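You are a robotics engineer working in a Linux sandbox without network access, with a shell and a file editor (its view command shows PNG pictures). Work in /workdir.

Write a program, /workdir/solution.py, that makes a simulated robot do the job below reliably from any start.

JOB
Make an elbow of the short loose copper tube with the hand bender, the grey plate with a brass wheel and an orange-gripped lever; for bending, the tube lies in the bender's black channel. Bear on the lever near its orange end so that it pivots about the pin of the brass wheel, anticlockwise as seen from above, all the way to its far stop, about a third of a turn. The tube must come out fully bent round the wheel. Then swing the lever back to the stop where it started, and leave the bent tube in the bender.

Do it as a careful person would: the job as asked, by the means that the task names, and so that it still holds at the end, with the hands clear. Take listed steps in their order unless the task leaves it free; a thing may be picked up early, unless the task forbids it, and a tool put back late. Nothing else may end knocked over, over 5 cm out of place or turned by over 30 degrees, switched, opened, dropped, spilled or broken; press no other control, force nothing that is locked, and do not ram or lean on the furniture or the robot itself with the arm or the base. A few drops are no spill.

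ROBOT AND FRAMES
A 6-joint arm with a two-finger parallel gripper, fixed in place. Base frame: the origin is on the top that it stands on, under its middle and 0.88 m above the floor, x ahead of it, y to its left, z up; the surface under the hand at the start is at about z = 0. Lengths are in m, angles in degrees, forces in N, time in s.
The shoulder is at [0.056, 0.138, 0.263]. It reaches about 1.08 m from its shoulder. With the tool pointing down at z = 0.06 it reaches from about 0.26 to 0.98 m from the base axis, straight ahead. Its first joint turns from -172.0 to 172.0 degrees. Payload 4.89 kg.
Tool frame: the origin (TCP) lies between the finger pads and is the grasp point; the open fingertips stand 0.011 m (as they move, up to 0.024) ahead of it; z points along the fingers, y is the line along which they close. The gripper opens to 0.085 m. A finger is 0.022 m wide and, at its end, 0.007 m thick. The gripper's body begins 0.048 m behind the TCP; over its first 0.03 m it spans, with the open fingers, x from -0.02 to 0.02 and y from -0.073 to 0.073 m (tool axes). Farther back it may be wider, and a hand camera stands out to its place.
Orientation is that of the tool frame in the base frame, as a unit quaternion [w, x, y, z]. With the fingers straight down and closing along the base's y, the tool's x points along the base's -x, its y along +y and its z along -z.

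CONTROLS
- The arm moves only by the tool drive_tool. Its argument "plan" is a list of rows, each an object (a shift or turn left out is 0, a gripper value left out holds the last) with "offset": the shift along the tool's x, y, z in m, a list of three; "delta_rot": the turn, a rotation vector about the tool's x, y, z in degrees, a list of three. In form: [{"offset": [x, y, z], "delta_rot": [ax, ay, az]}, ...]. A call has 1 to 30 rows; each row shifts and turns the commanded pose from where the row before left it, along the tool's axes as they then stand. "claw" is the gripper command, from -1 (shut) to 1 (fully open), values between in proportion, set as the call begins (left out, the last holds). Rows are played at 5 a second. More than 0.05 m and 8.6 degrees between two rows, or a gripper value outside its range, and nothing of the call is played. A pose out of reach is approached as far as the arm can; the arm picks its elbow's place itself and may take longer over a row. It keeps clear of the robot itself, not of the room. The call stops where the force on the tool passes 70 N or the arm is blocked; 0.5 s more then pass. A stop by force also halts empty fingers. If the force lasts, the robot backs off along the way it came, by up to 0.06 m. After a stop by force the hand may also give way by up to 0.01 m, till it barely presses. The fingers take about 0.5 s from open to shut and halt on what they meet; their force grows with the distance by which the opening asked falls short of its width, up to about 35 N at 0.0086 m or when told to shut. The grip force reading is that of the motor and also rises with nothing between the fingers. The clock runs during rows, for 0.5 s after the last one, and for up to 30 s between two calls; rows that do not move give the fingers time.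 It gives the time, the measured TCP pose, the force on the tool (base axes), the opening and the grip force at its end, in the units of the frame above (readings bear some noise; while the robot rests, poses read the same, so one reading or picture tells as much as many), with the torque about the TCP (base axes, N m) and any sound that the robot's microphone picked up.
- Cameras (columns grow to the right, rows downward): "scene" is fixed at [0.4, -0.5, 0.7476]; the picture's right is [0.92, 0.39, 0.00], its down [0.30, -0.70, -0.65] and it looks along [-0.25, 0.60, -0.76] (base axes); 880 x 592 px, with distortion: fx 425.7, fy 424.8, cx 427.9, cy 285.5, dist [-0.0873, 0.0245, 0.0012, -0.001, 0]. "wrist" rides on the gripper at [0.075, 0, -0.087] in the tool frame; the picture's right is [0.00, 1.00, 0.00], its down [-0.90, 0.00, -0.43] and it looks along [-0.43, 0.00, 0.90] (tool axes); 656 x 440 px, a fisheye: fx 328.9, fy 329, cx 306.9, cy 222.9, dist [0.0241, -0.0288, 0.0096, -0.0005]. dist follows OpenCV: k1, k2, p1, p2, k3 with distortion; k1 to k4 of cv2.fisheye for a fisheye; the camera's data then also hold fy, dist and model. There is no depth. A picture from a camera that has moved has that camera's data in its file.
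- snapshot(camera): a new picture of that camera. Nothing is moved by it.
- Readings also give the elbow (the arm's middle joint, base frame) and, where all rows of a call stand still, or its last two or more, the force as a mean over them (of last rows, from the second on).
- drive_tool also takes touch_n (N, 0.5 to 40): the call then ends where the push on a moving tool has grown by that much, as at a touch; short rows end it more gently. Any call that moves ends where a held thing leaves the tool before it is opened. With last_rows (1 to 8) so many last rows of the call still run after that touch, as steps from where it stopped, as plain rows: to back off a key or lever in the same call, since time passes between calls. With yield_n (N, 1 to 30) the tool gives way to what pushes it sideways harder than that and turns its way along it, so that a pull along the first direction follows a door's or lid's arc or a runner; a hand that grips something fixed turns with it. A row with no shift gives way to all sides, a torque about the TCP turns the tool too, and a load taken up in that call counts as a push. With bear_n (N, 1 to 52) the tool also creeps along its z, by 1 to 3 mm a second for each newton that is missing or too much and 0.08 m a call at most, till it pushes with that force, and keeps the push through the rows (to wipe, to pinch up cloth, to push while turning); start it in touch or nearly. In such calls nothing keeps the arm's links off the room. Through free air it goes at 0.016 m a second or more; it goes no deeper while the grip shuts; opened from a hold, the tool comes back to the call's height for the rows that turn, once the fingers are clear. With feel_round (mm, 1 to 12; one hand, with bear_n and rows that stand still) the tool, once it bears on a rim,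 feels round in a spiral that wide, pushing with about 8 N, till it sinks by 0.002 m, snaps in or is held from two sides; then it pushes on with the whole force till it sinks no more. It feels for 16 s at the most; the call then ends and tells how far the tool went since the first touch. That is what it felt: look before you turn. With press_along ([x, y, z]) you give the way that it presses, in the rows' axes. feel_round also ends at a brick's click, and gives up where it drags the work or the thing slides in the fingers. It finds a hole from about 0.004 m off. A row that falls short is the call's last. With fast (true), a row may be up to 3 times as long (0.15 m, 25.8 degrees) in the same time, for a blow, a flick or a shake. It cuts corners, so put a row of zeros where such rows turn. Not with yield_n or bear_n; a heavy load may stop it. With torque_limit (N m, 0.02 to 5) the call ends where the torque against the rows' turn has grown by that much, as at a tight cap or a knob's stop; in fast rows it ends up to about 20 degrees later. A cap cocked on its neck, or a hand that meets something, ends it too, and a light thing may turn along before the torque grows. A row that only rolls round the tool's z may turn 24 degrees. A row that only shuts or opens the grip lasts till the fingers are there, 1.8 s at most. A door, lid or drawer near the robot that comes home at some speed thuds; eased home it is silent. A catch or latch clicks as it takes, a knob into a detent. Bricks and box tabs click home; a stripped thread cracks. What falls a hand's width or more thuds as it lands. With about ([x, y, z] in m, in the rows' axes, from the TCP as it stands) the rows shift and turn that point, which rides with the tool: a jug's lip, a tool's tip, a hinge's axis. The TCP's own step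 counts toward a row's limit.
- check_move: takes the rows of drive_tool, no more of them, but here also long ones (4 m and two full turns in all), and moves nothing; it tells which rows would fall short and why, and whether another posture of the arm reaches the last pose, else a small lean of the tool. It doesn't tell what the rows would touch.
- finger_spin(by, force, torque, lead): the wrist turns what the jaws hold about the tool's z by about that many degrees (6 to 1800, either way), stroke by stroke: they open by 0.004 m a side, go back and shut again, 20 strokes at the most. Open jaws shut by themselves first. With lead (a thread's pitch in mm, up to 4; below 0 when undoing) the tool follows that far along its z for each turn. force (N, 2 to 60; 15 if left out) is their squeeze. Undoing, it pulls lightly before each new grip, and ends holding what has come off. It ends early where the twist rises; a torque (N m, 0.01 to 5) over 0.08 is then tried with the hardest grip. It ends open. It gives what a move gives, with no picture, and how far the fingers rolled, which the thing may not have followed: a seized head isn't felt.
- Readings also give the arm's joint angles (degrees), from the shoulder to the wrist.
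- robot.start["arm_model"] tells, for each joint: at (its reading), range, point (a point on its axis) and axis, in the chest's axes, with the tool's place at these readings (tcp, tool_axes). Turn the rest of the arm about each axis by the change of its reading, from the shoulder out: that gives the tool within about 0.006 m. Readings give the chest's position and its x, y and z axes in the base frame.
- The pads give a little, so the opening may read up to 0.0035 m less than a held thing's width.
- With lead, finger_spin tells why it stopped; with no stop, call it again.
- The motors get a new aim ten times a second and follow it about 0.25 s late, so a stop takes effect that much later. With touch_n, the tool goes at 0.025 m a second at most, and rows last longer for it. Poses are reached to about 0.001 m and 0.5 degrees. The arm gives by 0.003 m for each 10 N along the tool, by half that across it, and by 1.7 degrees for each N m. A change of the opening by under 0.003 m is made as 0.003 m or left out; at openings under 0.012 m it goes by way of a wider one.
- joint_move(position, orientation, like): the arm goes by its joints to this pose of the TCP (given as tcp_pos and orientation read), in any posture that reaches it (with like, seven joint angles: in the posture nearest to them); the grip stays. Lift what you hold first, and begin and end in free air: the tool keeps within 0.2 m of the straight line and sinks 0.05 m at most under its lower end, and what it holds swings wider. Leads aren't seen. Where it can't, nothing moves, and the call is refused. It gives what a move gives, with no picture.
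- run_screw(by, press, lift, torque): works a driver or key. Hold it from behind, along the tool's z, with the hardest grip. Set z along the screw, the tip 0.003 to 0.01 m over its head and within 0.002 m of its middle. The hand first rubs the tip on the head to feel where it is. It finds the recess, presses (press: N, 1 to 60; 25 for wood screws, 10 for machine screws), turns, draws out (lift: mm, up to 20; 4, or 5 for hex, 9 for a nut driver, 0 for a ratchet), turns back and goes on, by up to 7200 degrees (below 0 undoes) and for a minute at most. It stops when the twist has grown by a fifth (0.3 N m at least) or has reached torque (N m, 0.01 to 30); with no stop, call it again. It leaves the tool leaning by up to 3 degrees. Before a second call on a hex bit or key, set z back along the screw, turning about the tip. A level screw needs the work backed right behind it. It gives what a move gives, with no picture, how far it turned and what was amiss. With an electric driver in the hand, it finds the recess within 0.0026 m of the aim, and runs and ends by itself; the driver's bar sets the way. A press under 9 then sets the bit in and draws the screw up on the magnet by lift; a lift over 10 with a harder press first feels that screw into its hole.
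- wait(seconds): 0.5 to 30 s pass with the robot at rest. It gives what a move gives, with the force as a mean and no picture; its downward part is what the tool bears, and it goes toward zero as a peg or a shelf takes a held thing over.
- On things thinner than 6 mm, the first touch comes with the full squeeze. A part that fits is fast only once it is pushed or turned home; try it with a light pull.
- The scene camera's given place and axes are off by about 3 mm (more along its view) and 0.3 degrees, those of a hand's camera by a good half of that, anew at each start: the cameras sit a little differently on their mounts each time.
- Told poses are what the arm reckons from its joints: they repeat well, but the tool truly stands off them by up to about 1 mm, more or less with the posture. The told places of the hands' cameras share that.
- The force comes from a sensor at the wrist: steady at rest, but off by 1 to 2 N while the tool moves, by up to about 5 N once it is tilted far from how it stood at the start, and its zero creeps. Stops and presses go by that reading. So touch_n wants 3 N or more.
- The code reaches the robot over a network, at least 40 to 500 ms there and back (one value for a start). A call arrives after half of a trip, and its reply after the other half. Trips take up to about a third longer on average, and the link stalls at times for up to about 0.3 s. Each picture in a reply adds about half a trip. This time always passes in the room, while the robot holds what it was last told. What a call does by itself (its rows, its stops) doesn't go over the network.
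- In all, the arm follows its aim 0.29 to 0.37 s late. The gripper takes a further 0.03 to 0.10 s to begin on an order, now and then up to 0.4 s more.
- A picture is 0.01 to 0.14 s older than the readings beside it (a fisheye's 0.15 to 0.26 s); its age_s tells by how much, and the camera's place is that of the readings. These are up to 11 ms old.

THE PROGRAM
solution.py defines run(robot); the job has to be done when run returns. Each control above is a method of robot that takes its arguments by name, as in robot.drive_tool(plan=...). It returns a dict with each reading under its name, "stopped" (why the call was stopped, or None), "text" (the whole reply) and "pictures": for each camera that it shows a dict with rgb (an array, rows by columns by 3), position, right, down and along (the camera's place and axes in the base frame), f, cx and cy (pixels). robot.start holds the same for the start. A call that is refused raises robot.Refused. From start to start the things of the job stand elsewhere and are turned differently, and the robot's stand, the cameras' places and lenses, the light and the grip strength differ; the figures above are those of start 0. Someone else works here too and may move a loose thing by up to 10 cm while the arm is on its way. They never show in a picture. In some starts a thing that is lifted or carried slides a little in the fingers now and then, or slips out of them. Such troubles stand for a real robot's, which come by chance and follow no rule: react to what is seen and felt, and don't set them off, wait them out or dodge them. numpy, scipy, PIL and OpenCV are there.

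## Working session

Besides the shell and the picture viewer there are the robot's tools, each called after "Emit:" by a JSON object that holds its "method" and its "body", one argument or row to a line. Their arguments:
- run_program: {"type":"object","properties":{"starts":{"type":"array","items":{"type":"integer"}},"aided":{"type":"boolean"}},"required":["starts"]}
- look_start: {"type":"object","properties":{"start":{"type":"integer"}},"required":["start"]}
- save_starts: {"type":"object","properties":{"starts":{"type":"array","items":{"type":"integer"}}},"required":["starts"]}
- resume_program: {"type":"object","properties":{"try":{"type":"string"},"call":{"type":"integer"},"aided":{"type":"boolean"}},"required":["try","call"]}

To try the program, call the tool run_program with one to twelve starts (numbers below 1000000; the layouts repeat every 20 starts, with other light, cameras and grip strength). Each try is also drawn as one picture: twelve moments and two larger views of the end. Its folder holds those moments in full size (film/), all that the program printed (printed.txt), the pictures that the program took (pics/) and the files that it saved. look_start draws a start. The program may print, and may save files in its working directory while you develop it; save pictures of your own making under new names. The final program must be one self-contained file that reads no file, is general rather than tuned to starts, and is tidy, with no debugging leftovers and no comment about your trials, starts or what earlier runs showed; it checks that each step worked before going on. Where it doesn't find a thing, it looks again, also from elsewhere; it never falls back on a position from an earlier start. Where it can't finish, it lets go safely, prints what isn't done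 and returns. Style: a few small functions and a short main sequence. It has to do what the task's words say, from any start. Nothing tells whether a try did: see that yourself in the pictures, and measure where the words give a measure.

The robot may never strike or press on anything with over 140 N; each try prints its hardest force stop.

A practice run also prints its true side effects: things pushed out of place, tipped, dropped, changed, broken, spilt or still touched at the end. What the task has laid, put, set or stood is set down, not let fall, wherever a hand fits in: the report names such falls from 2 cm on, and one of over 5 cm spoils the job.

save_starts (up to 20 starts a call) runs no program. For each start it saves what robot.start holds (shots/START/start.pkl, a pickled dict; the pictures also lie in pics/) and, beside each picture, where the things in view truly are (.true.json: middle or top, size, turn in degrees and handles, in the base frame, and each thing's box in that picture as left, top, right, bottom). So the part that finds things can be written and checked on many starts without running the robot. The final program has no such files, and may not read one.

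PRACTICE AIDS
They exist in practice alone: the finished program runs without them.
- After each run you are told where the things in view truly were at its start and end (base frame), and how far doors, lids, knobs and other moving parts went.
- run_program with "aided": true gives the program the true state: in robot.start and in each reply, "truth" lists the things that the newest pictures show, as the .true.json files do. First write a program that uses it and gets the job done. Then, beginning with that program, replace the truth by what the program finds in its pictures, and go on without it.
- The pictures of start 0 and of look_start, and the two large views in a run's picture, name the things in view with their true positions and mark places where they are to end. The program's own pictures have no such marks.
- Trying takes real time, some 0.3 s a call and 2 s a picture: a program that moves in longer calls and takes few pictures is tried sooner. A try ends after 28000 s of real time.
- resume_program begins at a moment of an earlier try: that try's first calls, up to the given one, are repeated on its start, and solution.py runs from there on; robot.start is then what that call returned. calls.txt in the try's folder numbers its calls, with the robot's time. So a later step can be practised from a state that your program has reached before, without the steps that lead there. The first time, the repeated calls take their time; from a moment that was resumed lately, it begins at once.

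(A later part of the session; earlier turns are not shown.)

Emit:
{"method": "run_program", "body": {
  "starts": [4513,77134,20955,310076,8897,654318,12339,999980,50046,7324,432153,86419]
}}

```text
start 4513: the program ran to its end; ended at 126 s after 51 calls; force stops 0; side effects: none; picture: runs/010_start4513/film.png
truly, at the start (base frame, m): bender lever middle [0.406, 0.001, 0.083], turned to 0.0 degrees (shut 0.0, open 118.0); second tube wall middle [0.394, 0.092, 0.047], turned to 0.0 degrees (shut 0.0, open 31.0); first tube wall middle [0.368, 0.091, 0.047], turned to 0.0 degrees (shut 0.0, open 31.0); third tube wall middle [0.458, 0.093, 0.047], turned to 0.0 degrees (shut 0.0, open 31.0); soft copper tube middle [0.277, 0.09, 0.047], turned 1.0 degrees; fixings pack middle [0.182, 0.458, 0.618], turned 0.0 degrees; padlock middle [0.435, 0.516, 0.647], turned -180.0 degrees
truly, at the end (base frame, m): bender lever middle [0.406, 0.001, 0.083], turned to 0.0 degrees (shut 0.0, open 118.0); second tube wall middle [0.397, 0.122, 0.047], turned to 31.0 degrees (shut 0.0, open 31.0); first tube wall middle [0.381, 0.103, 0.047], turned to 30.4 degrees (shut 0.0, open 31.0); soft copper tube middle [0.292, 0.092, 0.047], turned 3.0 degrees; third tube wall middle [0.398, 0.184, 0.047], turned to 31.0 degrees (shut 0.0, open 31.0); stubs drawer middle [0.268, 0.041, -0.14], slid to 0.0 (shut 0.0, open 0.368)
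truly, parts that move: bender lever turns from 0 (shut) to 118 (open) degrees: 0 at the start, 0 to 118 on the way, 0 at the end; second tube wall turns from 0 (shut) to 31 (open) degrees: 0 at the start, 0 to 31 on the way, 31 at the end; first tube wall turns from 0 (shut) to 31 (open) degrees: 0 at the start, 0 to 30.4 on the way, 30.4 at the end; third tube wall turns from 0 (shut) to 31 (open) degrees: 0 at the start, 0 to 31 on the way, 31 at the end; stubs drawer slides from 0 (shut) to 368 (open) mm: 0 at the start, 0 to 0 on the way, 0 at the end; caps drawer slides from 0 (shut) to 368 (open) mm: 0 at the start, 0 to 0 on the way, 0 at the end; crimp lever turns from 0 (shut) to 90 (open) degrees: -0 at the start, -0 to -0 on the way, -0 at the end
Done: tube bent by 93 degrees; lever swung to 117.9 and back to 0.1 degrees.

start 77134: the program ran to its end; ended at 112 s after 52 calls; force stops 0; side effects: none; picture: runs/010_start77134/film.png
truly, at the start (base frame, m): bender lever middle [0.406, 0.051, 0.083], turned to 0.0 degrees (shut 0.0, open 118.0); second tube wall middle [0.394, 0.142, 0.047], turned to 0.0 degrees (shut 0.0, open 31.0); soft copper tube middle [0.277, 0.14, 0.047], turned 1.0 degrees; first tube wall middle [0.368, 0.141, 0.047], turned to 0.0 degrees (shut 0.0, open 31.0); third tube wall middle [0.458, 0.143, 0.047], turned to 0.0 degrees (shut 0.0, open 31.0)
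truly, at the end (base frame, m): bender lever middle [0.406, 0.051, 0.083], turned to 0.0 degrees (shut 0.0, open 118.0); second tube wall middle [0.397, 0.172, 0.047], turned to 31.0 degrees (shut 0.0, open 31.0); first tube wall middle [0.381, 0.153, 0.047], turned to 30.4 degrees (shut 0.0, open 31.0); third tube wall middle [0.398, 0.234, 0.047], turned to 31.0 degrees (shut 0.0, open 31.0); soft copper tube middle [0.292, 0.142, 0.047], turned 3.0 degrees; stubs drawer middle [0.267, 0.091, -0.14], slid to 0.0 (shut 0.0, open 0.368)
truly, parts that move: bender lever turns from 0 (shut) to 118 (open) degrees: 0 at the start, 0 to 118 on the way, 0 at the end; second tube wall turns from 0 (shut) to 31 (open) degrees: 0 at the start, 0 to 31 on the way, 31 at the end; first tube wall turns from 0 (shut) to 31 (open) degrees: 0 at the start, 0 to 30.4 on the way, 30.4 at the end; third tube wall turns from 0 (shut) to 31 (open) degrees: 0 at the start, 0 to 31 on the way, 31 at the end; stubs drawer slides from 0 (shut) to 368 (open) mm: 0 at the start, 0 to 0 on the way, 0 at the end; caps drawer slides from 0 (shut) to 368 (open) mm: 0 at the start, 0 to 0 on the way, 0 at the end; crimp lever turns from 0 (shut) to 90 (open) degrees: -0 at the start, -0 to -0 on the way, -0 at the end
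Done: tube bent by 93 degrees; lever swung to 118.7 and back to 0.1 degrees.

start 20955: the program ran to its end; ended at 104 s after 51 calls; force stops 0; side effects: none; picture: runs/010_start20955/film.png
truly, at the start (base frame, m): bender lever middle [0.406, 0.001, 0.083], turned to 0.0 degrees (shut 0.0, open 118.0); second tube wall middle [0.394, 0.092, 0.047], turned to 0.0 degrees (shut 0.0, open 31.0); ringed tube joint middle [0.743, -0.11, 0.011], turned 0.0 degrees; ringed tube joint middle [0.743, -0.055, 0.011], turned 0.0 degrees; ringed tube joint middle [0.743, 0.0, 0.011], turned 0.0 degrees; third tube wall middle [0.458, 0.093, 0.047], turned to 0.0 degrees (shut 0.0, open 31.0)
truly, at the end (base frame, m): bender lever middle [0.406, 0.001, 0.083], turned to 0.0 degrees (shut 0.0, open 118.0); second tube wall middle [0.397, 0.122, 0.047], turned to 31.0 degrees (shut 0.0, open 31.0); first tube wall middle [0.381, 0.103, 0.047], turned to 30.4 degrees (shut 0.0, open 31.0); soft copper tube middle [0.292, 0.092, 0.047], turned 3.0 degrees; third tube wall middle [0.398, 0.184, 0.047], turned to 31.0 degrees (shut 0.0, open 31.0); stubs drawer middle [0.268, 0.041, -0.14], slid to 0.0 (shut 0.0, open 0.368)
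truly, parts that move: bender lever turns from 0 (shut) to 118 (open) degrees: 0 at the start, 0 to 118 on the way, 0 at the end; second tube wall turns from 0 (shut) to 31 (open) degrees: 0 at the start, 0 to 31 on the way, 31 at the end; third tube wall turns from 0 (shut) to 31 (open) degrees: 0 at the start, 0 to 31 on the way, 31 at the end; first tube wall turns from 0 (shut) to 31 (open) degrees: 0 at the start, 0 to 30.4 on the way, 30.4 at the end; stubs drawer slides from 0 (shut) to 368 (open) mm: 0 at the start, 0 to 0 on the way, 0 at the end; caps drawer slides from 0 (shut) to 368 (open) mm: 0 at the start, 0 to 0 on the way, 0 at the end; crimp lever turns from 0 (shut) to 90 (open) degrees: -0 at the start, -0 to -0 on the way, -0 at the end
Done: tube bent by 92 degrees; lever swung to 117.7 and back to 0.0 degrees.

start 310076: the program ran to its end; ended at 104 s after 50 calls; force stops 0; side effects: none; picture: runs/010_start310076/film.png
truly, at the start (base frame, m): bender lever middle [0.406, 0.051, 0.083], turned to 0.0 degrees (shut 0.0, open 118.0); second tube wall middle [0.394, 0.142, 0.047], turned to 0.0 degrees (shut 0.0, open 31.0); first tube wall middle [0.368, 0.141, 0.047], turned to 0.0 degrees (shut 0.0, open 31.0); third tube wall middle [0.458, 0.143, 0.047], turned to 0.0 degrees (shut 0.0, open 31.0); soft copper tube middle [0.277, 0.14, 0.047], turned 1.0 degrees; stubs drawer middle [0.268, 0.091, -0.14], slid to 0.0 (shut 0.0, open 0.368)
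truly, at the end (base frame, m): bender lever middle [0.406, 0.051, 0.083], turned to 0.0 degrees (shut 0.0, open 118.0); second tube wall middle [0.397, 0.172, 0.047], turned to 31.0 degrees (shut 0.0, open 31.0); first tube wall middle [0.381, 0.153, 0.047], turned to 30.3 degrees (shut 0.0, open 31.0); soft copper tube middle [0.292, 0.142, 0.047], turned 3.0 degrees; third tube wall middle [0.398, 0.234, 0.047], turned to 31.0 degrees (shut 0.0, open 31.0); stubs drawer middle [0.268, 0.091, -0.14], slid to 0.0 (shut 0.0, open 0.368)
truly, parts that move: bender lever turns from 0 (shut) to 118 (open) degrees: 0 at the start, 0 to 118 on the way, 0 at the end; second tube wall turns from 0 (shut) to 31 (open) degrees: 0 at the start, 0 to 31 on the way, 31 at the end; first tube wall turns from 0 (shut) to 31 (open) degrees: 0 at the start, 0 to 30.3 on the way, 30.3 at the end; third tube wall turns from 0 (shut) to 31 (open) degrees: 0 at the start, 0 to 31 on the way, 31 at the end; stubs drawer slides from 0 (shut) to 368 (open) mm: 0 at the start, 0 to 0 on the way, 0 at the end; caps drawer slides from 0 (shut) to 368 (open) mm: 0 at the start, 0 to 0 on the way, 0 at the end; crimp lever turns from 0 (shut) to 90 (open) degrees: -0 at the start, -0 to -0 on the way, -0 at the end
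Done: tube bent by 93 degrees; lever swung to 118.2 and back to 0.2 degrees.

start 8897: the program ran to its end; ended at 111 s after 52 calls; force stops 0; side effects: none; picture: runs/010_start8897/film.png
truly, at the start (base frame, m): bender lever middle [0.406, 0.001, 0.083], turned to 0.0 degrees (shut 0.0, open 118.0); second tube wall middle [0.394, 0.092, 0.047], turned to 0.0 degrees (shut 0.0, open 31.0); first tube wall middle [0.368, 0.091, 0.047], turned to 0.0 degrees (shut 0.0, open 31.0); third tube wall middle [0.458, 0.093, 0.047], turned to 0.0 degrees (shut 0.0, open 31.0); soft copper tube middle [0.277, 0.09, 0.047], turned 1.0 degrees; fixings pack middle [0.182, 0.458, 0.618], turned 0.0 degrees
truly, at the end (base frame, m): bender lever middle [0.406, 0.001, 0.083], turned to -0.0 degrees (shut 0.0, open 118.0); second tube wall middle [0.397, 0.122, 0.047], turned to 31.0 degrees (shut 0.0, open 31.0); first tube wall middle [0.381, 0.103, 0.047], turned to 30.4 degrees (shut 0.0, open 31.0); soft copper tube middle [0.292, 0.092, 0.047], turned 3.0 degrees; third tube wall middle [0.398, 0.184, 0.047], turned to 31.0 degrees (shut 0.0, open 31.0); stubs drawer middle [0.268, 0.041, -0.14], slid to 0.0 (shut 0.0, open 0.368)
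truly, parts that move: bender lever turns from 0 (shut) to 118 (open) degrees: 0 at the start, 0 to 118 on the way, -0 at the end; second tube wall turns from 0 (shut) to 31 (open) degrees: 0 at the start, 0 to 31 on the way, 31 at the end; first tube wall turns from 0 (shut) to 31 (open) degrees: 0 at the start, 0 to 30.4 on the way, 30.4 at the end; third tube wall turns from 0 (shut) to 31 (open) degrees: 0 at the start, 0 to 31 on the way, 31 at the end; stubs drawer slides from 0 (shut) to 368 (open) mm: 0 at the start, 0 to 0 on the way, 0 at the end; caps drawer slides from 0 (shut) to 368 (open) mm: 0 at the start, 0 to 0 on the way, 0 at the end; crimp lever turns from 0 (shut) to 90 (open) degrees: -0 at the start, -0 to -0 on the way, -0 at the end
Done: tube bent by 93 degrees; lever swung to 118.4 and back to -0.1 degrees.

start 654318: the program ran to its end; ended at 102 s after 52 calls; force stops 0; side effects: none; picture: runs/010_start654318/film.png
truly, at the start (base frame, m): bender lever middle [0.406, 0.001, 0.083], turned to 0.0 degrees (shut 0.0, open 118.0); second tube wall middle [0.394, 0.092, 0.047], turned to 0.0 degrees (shut 0.0, open 31.0); first tube wall middle [0.368, 0.091, 0.047], turned to 0.0 degrees (shut 0.0, open 31.0); third tube wall middle [0.458, 0.093, 0.047], turned to 0.0 degrees (shut 0.0, open 31.0); soft copper tube middle [0.277, 0.09, 0.047], turned 1.0 degrees; fixings pack middle [0.182, 0.458, 0.618], turned 0.0 degrees; padlock middle [0.435, 0.516, 0.647], turned -180.0 degrees; spanner middle [0.663, 0.51, 0.589], turned -102.0 degrees
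truly, at the end (base frame, m): bender lever middle [0.406, 0.001, 0.083], turned to -0.0 degrees (shut 0.0, open 118.0); second tube wall middle [0.397, 0.122, 0.047], turned to 31.0 degrees (shut 0.0, open 31.0); first tube wall middle [0.381, 0.103, 0.047], turned to 30.3 degrees (shut 0.0, open 31.0); third tube wall middle [0.398, 0.184, 0.047], turned to 31.0 degrees (shut 0.0, open 31.0); soft copper tube middle [0.292, 0.092, 0.047], turned 3.0 degrees; stubs drawer middle [0.267, 0.041, -0.14], slid to 0.0 (shut 0.0, open 0.368)
truly, parts that move: bender lever turns from 0 (shut) to 118 (open) degrees: 0 at the start, 0 to 118 on the way, -0 at the end; second tube wall turns from 0 (shut) to 31 (open) degrees: 0 at the start, 0 to 31 on the way, 31 at the end; first tube wall turns from 0 (shut) to 31 (open) degrees: 0 at the start, 0 to 30.3 on the way, 30.3 at the end; third tube wall turns from 0 (shut) to 31 (open) degrees: 0 at the start, 0 to 31 on the way, 31 at the end; stubs drawer slides from 0 (shut) to 368 (open) mm: 0 at the start, 0 to 0 on the way, 0 at the end; caps drawer slides from 0 (shut) to 368 (open) mm: 0 at the start, 0 to 0 on the way, 0 at the end; crimp lever turns from 0 (shut) to 90 (open) degrees: -0 at the start, -0 to -0 on the way, -0 at the end
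Done: tube bent by 92 degrees; lever swung to 118.5 and back to -0.6 degrees.

start 12339: the program ran to its end; ended at 104 s after 52 calls; force stops 0; side effects: none; picture: runs/010_start12339/film.png
truly, at the start (base frame, m): bender lever middle [0.406, 0.051, 0.083], turned to 0.0 degrees (shut 0.0, open 118.0); second tube wall middle [0.394, 0.142, 0.047], turned to 0.0 degrees (shut 0.0, open 31.0); first tube wall middle [0.368, 0.141, 0.047], turned to 0.0 degrees (shut 0.0, open 31.0); third tube wall middle [0.458, 0.143, 0.047], turned to 0.0 degrees (shut 0.0, open 31.0); soft copper tube middle [0.277, 0.14, 0.047], turned 1.0 degrees
truly, at the end (base frame, m): bender lever middle [0.406, 0.051, 0.083], turned to -0.0 degrees (shut 0.0, open 118.0); second tube wall middle [0.397, 0.172, 0.047], turned to 31.0 degrees (shut 0.0, open 31.0); first tube wall middle [0.381, 0.153, 0.047], turned to 30.4 degrees (shut 0.0, open 31.0); third tube wall middle [0.398, 0.234, 0.047], turned to 31.0 degrees (shut 0.0, open 31.0); soft copper tube middle [0.292, 0.142, 0.047], turned 3.0 degrees; stubs drawer middle [0.268, 0.091, -0.14], slid to 0.0 (shut 0.0, open 0.368)
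truly, parts that move: bender lever turns from 0 (shut) to 118 (open) degrees: 0 at the start, 0 to 118 on the way, -0 at the end; second tube wall turns from 0 (shut) to 31 (open) degrees: 0 at the start, 0 to 31 on the way, 31 at the end; first tube wall turns from 0 (shut) to 31 (open) degrees: 0 at the start, 0 to 30.4 on the way, 30.4 at the end; third tube wall turns from 0 (shut) to 31 (open) degrees: 0 at the start, 0 to 31 on the way, 31 at the end; stubs drawer slides from 0 (shut) to 368 (open) mm: 0 at the start, 0 to 0 on the way, 0 at the end; caps drawer slides from 0 (shut) to 368 (open) mm: 0 at the start, 0 to 0 on the way, 0 at the end
Done: tube bent by 92 degrees; lever swung to 118.6 and back to -0.2 degrees.

start 999980: the program ran to its end; ended at 109 s after 51 calls; force stops 0; side effects: none; picture: runs/010_start999980/film.png
truly, at the start (base frame, m): bender lever middle [0.406, 0.051, 0.083], turned to 0.0 degrees (shut 0.0, open 118.0); third tube wall middle [0.458, 0.143, 0.047], turned to 0.0 degrees (shut 0.0, open 31.0); first tube wall middle [0.368, 0.141, 0.047], turned to 0.0 degrees (shut 0.0, open 31.0); soft copper tube middle [0.277, 0.14, 0.047], turned 1.0 degrees
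truly, at the end (base frame, m): bender lever middle [0.406, 0.051, 0.083], turned to 0.0 degrees (shut 0.0, open 118.0); second tube wall middle [0.397, 0.172, 0.047], turned to 31.0 degrees (shut 0.0, open 31.0); first tube wall middle [0.381, 0.153, 0.047], turned to 30.4 degrees (shut 0.0, open 31.0); soft copper tube middle [0.292, 0.142, 0.047], turned 3.0 degrees; third tube wall middle [0.398, 0.234, 0.047], turned to 31.0 degrees (shut 0.0, open 31.0); stubs drawer middle [0.267, 0.091, -0.14], slid to 0.0 (shut 0.0, open 0.368)
truly, parts that move: bender lever turns from 0 (shut) to 118 (open) degrees: 0 at the start, 0 to 118 on the way, 0 at the end; third tube wall turns from 0 (shut) to 31 (open) degrees: 0 at the start, 0 to 31 on the way, 31 at the end; first tube wall turns from 0 (shut) to 31 (open) degrees: 0 at the start, 0 to 30.4 on the way, 30.4 at the end; stubs drawer slides from 0 (shut) to 368 (open) mm: 0 at the start, 0 to 0 on the way, 0 at the end; second tube wall turns from 0 (shut) to 31 (open) degrees: 0 at the start, 0 to 31 on the way, 31 at the end; caps drawer slides from 0 (shut) to 368 (open) mm: 0 at the start, 0 to 0 on the way, 0 at the end; crimp lever turns from 0 (shut) to 90 (open) degrees: -0 at the start, -0 to -0 on the way, -0 at the end
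Done: tube bent by 93 degrees; lever swung to 118.0 and back to 0.1 degrees.

start 50046: the program ran to its end; ended at 124 s after 51 calls; force stops 0; side effects: none; picture: runs/010_start50046/film.png
truly, at the start (base frame, m): bender lever middle [0.406, 0.001, 0.083], turned to 0.0 degrees (shut 0.0, open 118.0); second tube wall middle [0.394, 0.092, 0.047], turned to 0.0 degrees (shut 0.0, open 31.0); third tube wall middle [0.458, 0.093, 0.047], turned to 0.0 degrees (shut 0.0, open 31.0); first tube wall middle [0.368, 0.091, 0.047], turned to 0.0 degrees (shut 0.0, open 31.0); soft copper tube middle [0.277, 0.09, 0.047], turned 1.0 degrees
truly, at the end (base frame, m): bender lever middle [0.406, 0.001, 0.083], turned to -0.0 degrees (shut 0.0, open 118.0); second tube wall middle [0.397, 0.122, 0.047], turned to 31.0 degrees (shut 0.0, open 31.0); first tube wall middle [0.381, 0.103, 0.047], turned to 30.4 degrees (shut 0.0, open 31.0); soft copper tube middle [0.292, 0.092, 0.047], turned 3.0 degrees; third tube wall middle [0.398, 0.184, 0.047], turned to 31.0 degrees (shut 0.0, open 31.0); stubs drawer middle [0.268, 0.041, -0.14], slid to 0.0 (shut 0.0, open 0.368)
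truly, parts that move: bender lever turns from 0 (shut) to 118 (open) degrees: 0 at the start, 0 to 118 on the way, -0 at the end; second tube wall turns from 0 (shut) to 31 (open) degrees: 0 at the start, 0 to 31 on the way, 31 at the end; third tube wall turns from 0 (shut) to 31 (open) degrees: 0 at the start, 0 to 31 on the way, 31 at the end; first tube wall turns from 0 (shut) to 31 (open) degrees: 0 at the start, 0 to 30.4 on the way, 30.4 at the end; stubs drawer slides from 0 (shut) to 368 (open) mm: 0 at the start, 0 to 0 on the way, 0 at the end; caps drawer slides from 0 (shut) to 368 (open) mm: 0 at the start, 0 to 0 on the way, 0 at the end; crimp lever turns from 0 (shut) to 90 (open) degrees: -0 at the start, -0 to -0 on the way, -0 at the end
Done: tube bent by 93 degrees; lever swung to 118.8 and back to -0.1 degrees.

start 7324: the program ran to its end; ended at 105 s after 51 calls; force stops 0; side effects: none; picture: runs/010_start7324/film.png
truly, at the start (base frame, m): bender lever middle [0.406, 0.001, 0.083], turned to 0.0 degrees (shut 0.0, open 118.0); second tube wall middle [0.394, 0.092, 0.047], turned to 0.0 degrees (shut 0.0, open 31.0); third tube wall middle [0.458, 0.093, 0.047], turned to 0.0 degrees (shut 0.0, open 31.0); first tube wall middle [0.368, 0.091, 0.047], turned to 0.0 degrees (shut 0.0, open 31.0); soft copper tube middle [0.277, 0.09, 0.047], turned 1.0 degrees; fixings pack middle [0.182, 0.458, 0.618], turned 0.0 degrees
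truly, at the end (base frame, m): bender lever middle [0.406, 0.001, 0.083], turned to 0.0 degrees (shut 0.0, open 118.0); second tube wall middle [0.397, 0.122, 0.047], turned to 31.0 degrees (shut 0.0, open 31.0); first tube wall middle [0.381, 0.103, 0.047], turned to 30.4 degrees (shut 0.0, open 31.0); third tube wall middle [0.398, 0.184, 0.047], turned to 31.0 degrees (shut 0.0, open 31.0); soft copper tube middle [0.292, 0.092, 0.047], turned 3.0 degrees; stubs drawer middle [0.268, 0.041, -0.14], slid to 0.0 (shut 0.0, open 0.368)
truly, parts that move: bender lever turns from 0 (shut) to 118 (open) degrees: 0 at the start, 0 to 118 on the way, 0 at the end; second tube wall turns from 0 (shut) to 31 (open) degrees: 0 at the start, 0 to 31 on the way, 31 at the end; third tube wall turns from 0 (shut) to 31 (open) degrees: 0 at the start, 0 to 31 on the way, 31 at the end; first tube wall turns from 0 (shut) to 31 (open) degrees: 0 at the start, 0 to 30.4 on the way, 30.4 at the end; stubs drawer slides from 0 (shut) to 368 (open) mm: 0 at the start, 0 to 0 on the way, 0 at the end; caps drawer slides from 0 (shut) to 368 (open) mm: 0 at the start, 0 to 0 on the way, 0 at the end; crimp lever turns from 0 (shut) to 90 (open) degrees: -0 at the start, -0 to -0 on the way, -0 at the end
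Done: tube bent by 92 degrees; lever swung to 118.0 and back to -0.2 degrees.

start 432153: the program ran to its end; ended at 119 s after 49 calls; force stops 0; side effects: none; picture: runs/010_start432153/film.png
truly, at the start (base frame, m): bender lever middle [0.406, 0.001, 0.083], turned to 0.0 degrees (shut 0.0, open 118.0); second tube wall middle [0.394, 0.092, 0.047], turned to 0.0 degrees (shut 0.0, open 31.0); third tube wall middle [0.458, 0.093, 0.047], turned to 0.0 degrees (shut 0.0, open 31.0); ringed tube joint middle [0.795, -0.11, 0.011], turned 0.0 degrees; ringed tube joint middle [0.795, -0.055, 0.011], turned 0.0 degrees; first tube wall middle [0.368, 0.091, 0.047], turned to 0.0 degrees (shut 0.0, open 31.0); ringed tube joint middle [0.795, 0.0, 0.011], turned 0.0 degrees; soft copper tube middle [0.277, 0.09, 0.047], turned 1.0 degrees
truly, at the end (base frame, m): bender lever middle [0.406, 0.001, 0.083], turned to -0.0 degrees (shut 0.0, open 118.0); second tube wall middle [0.397, 0.122, 0.047], turned to 31.0 degrees (shut 0.0, open 31.0); first tube wall middle [0.381, 0.103, 0.047], turned to 30.4 degrees (shut 0.0, open 31.0); soft copper tube middle [0.292, 0.092, 0.047], turned 3.0 degrees; third tube wall middle [0.398, 0.184, 0.047], turned to 31.0 degrees (shut 0.0, open 31.0); stubs drawer middle [0.267, 0.041, -0.14], slid to 0.0 (shut 0.0, open 0.368)
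truly, parts that move: bender lever turns from 0 (shut) to 118 (open) degrees: 0 at the start, 0 to 118 on the way, -0 at the end; second tube wall turns from 0 (shut) to 31 (open) degrees: 0 at the start, 0 to 31 on the way, 31 at the end; third tube wall turns from 0 (shut) to 31 (open) degrees: 0 at the start, 0 to 31 on the way, 31 at the end; first tube wall turns from 0 (shut) to 31 (open) degrees: 0 at the start, 0 to 30.4 on the way, 30.4 at the end; stubs drawer slides from 0 (shut) to 368 (open) mm: 0 at the start, 0 to 0 on the way, 0 at the end; caps drawer slides from 0 (shut) to 368 (open) mm: 0 at the start, 0 to 0 on the way, 0 at the end
Done: tube bent by 92 degrees; lever swung to 117.4 and back to 0.5 degrees.

start 86419: the program ran to its end; ended at 111 s after 49 calls; force stops 0; side effects: none; picture: runs/010_start86419/film.png
truly, at the start (base frame, m): bender lever middle [0.406, 0.051, 0.083], turned to 0.0 degrees (shut 0.0, open 118.0); second tube wall middle [0.394, 0.142, 0.047], turned to 0.0 degrees (shut 0.0, open 31.0)
truly, at the end (base frame, m): bender lever middle [0.406, 0.051, 0.083], turned to 0.0 degrees (shut 0.0, open 118.0); second tube wall middle [0.397, 0.172, 0.047], turned to 31.0 degrees (shut 0.0, open 31.0); first tube wall middle [0.381, 0.153, 0.047], turned to 30.4 degrees (shut 0.0, open 31.0); soft copper tube middle [0.292, 0.142, 0.047], turned 3.0 degrees; third tube wall middle [0.398, 0.234, 0.047], turned to 31.0 degrees (shut 0.0, open 31.0); stubs drawer middle [0.267, 0.091, -0.14], slid to 0.0 (shut 0.0, open 0.368)
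truly, parts that move: bender lever turns from 0 (shut) to 118 (open) degrees: 0 at the start, 0 to 118 on the way, 0 at the end; second tube wall turns from 0 (shut) to 31 (open) degrees: 0 at the start, 0 to 31 on the way, 31 at the end; first tube wall turns from 0 (shut) to 31 (open) degrees: 0 at the start, 0 to 30.4 on the way, 30.4 at the end; third tube wall turns from 0 (shut) to 31 (open) degrees: 0 at the start, 0 to 31 on the way, 31 at the end; stubs drawer slides from 0 (shut) to 368 (open) mm: 0 at the start, 0 to 0 on the way, 0 at the end; caps drawer slides from 0 (shut) to 368 (open) mm: 0 at the start, 0 to 0 on the way, 0 at the end; crimp lever turns from 0 (shut) to 90 (open) degrees: -0 at the start, -0 to -0 on the way, -0 at the end
Done: tube bent by 93 degrees; lever swung to 117.2 and back to 0.2 degrees.
```

View /workdir/runs/010_start86419/film.png

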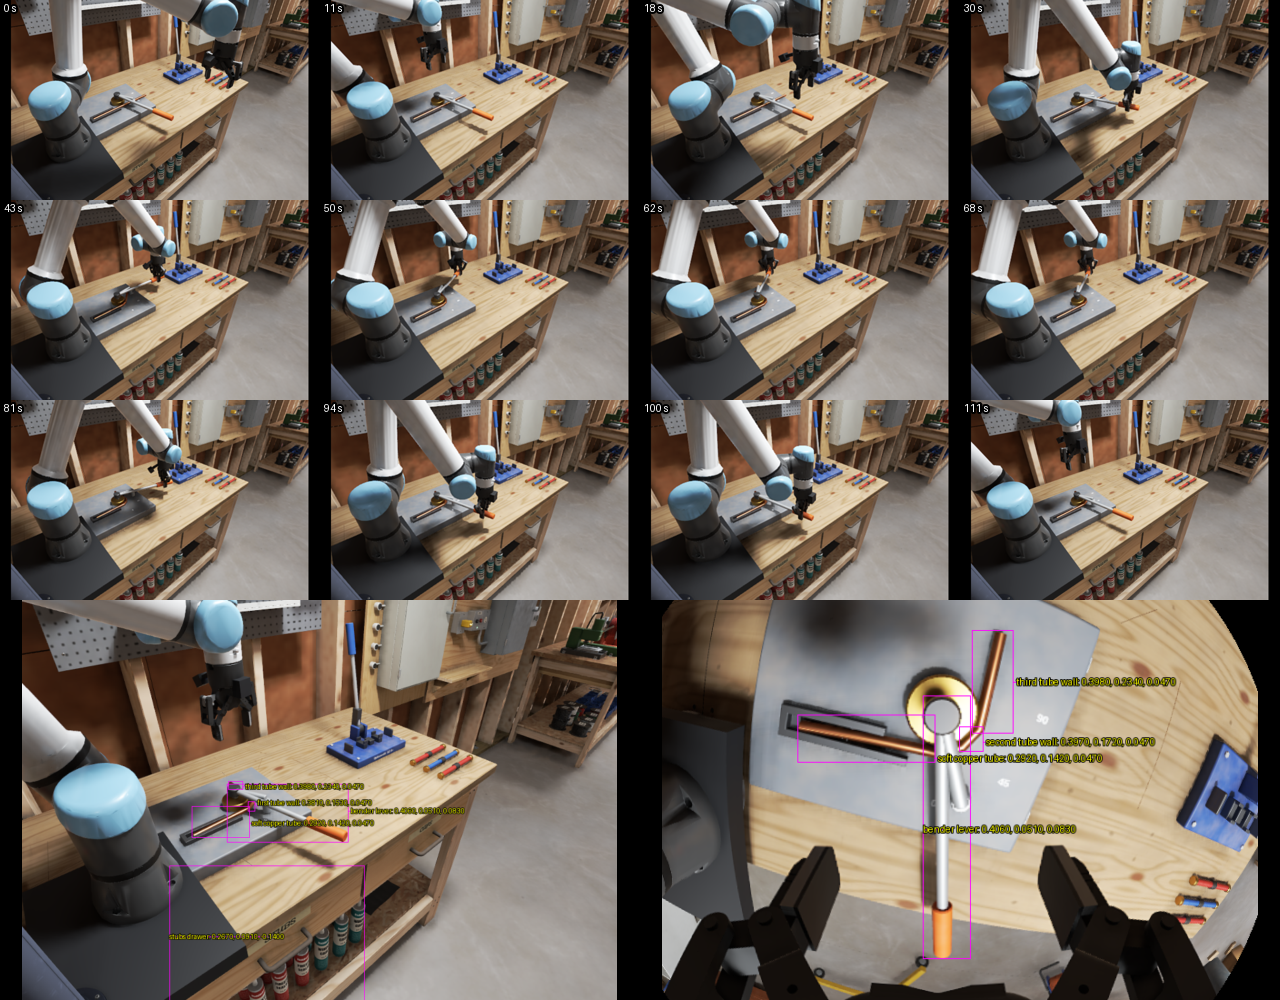

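```bash
cd /workdir && cmp solution.py runs/010_start86419/solution.py && echo "final file is the one just run" && grep -nE "open\(|truth|TEMPORARY|imwrite|pickle" solution.py; grep -L "^Done" runs/007_*/printed.txt runs/008_*/printed.txt runs/010_*/printed.txt; cat runs/007_*/printed.txt runs/008_*/printed.txt runs/010_*/printed.txt | grep -c "^Done"
```

```text
final file is the one just run
34
```

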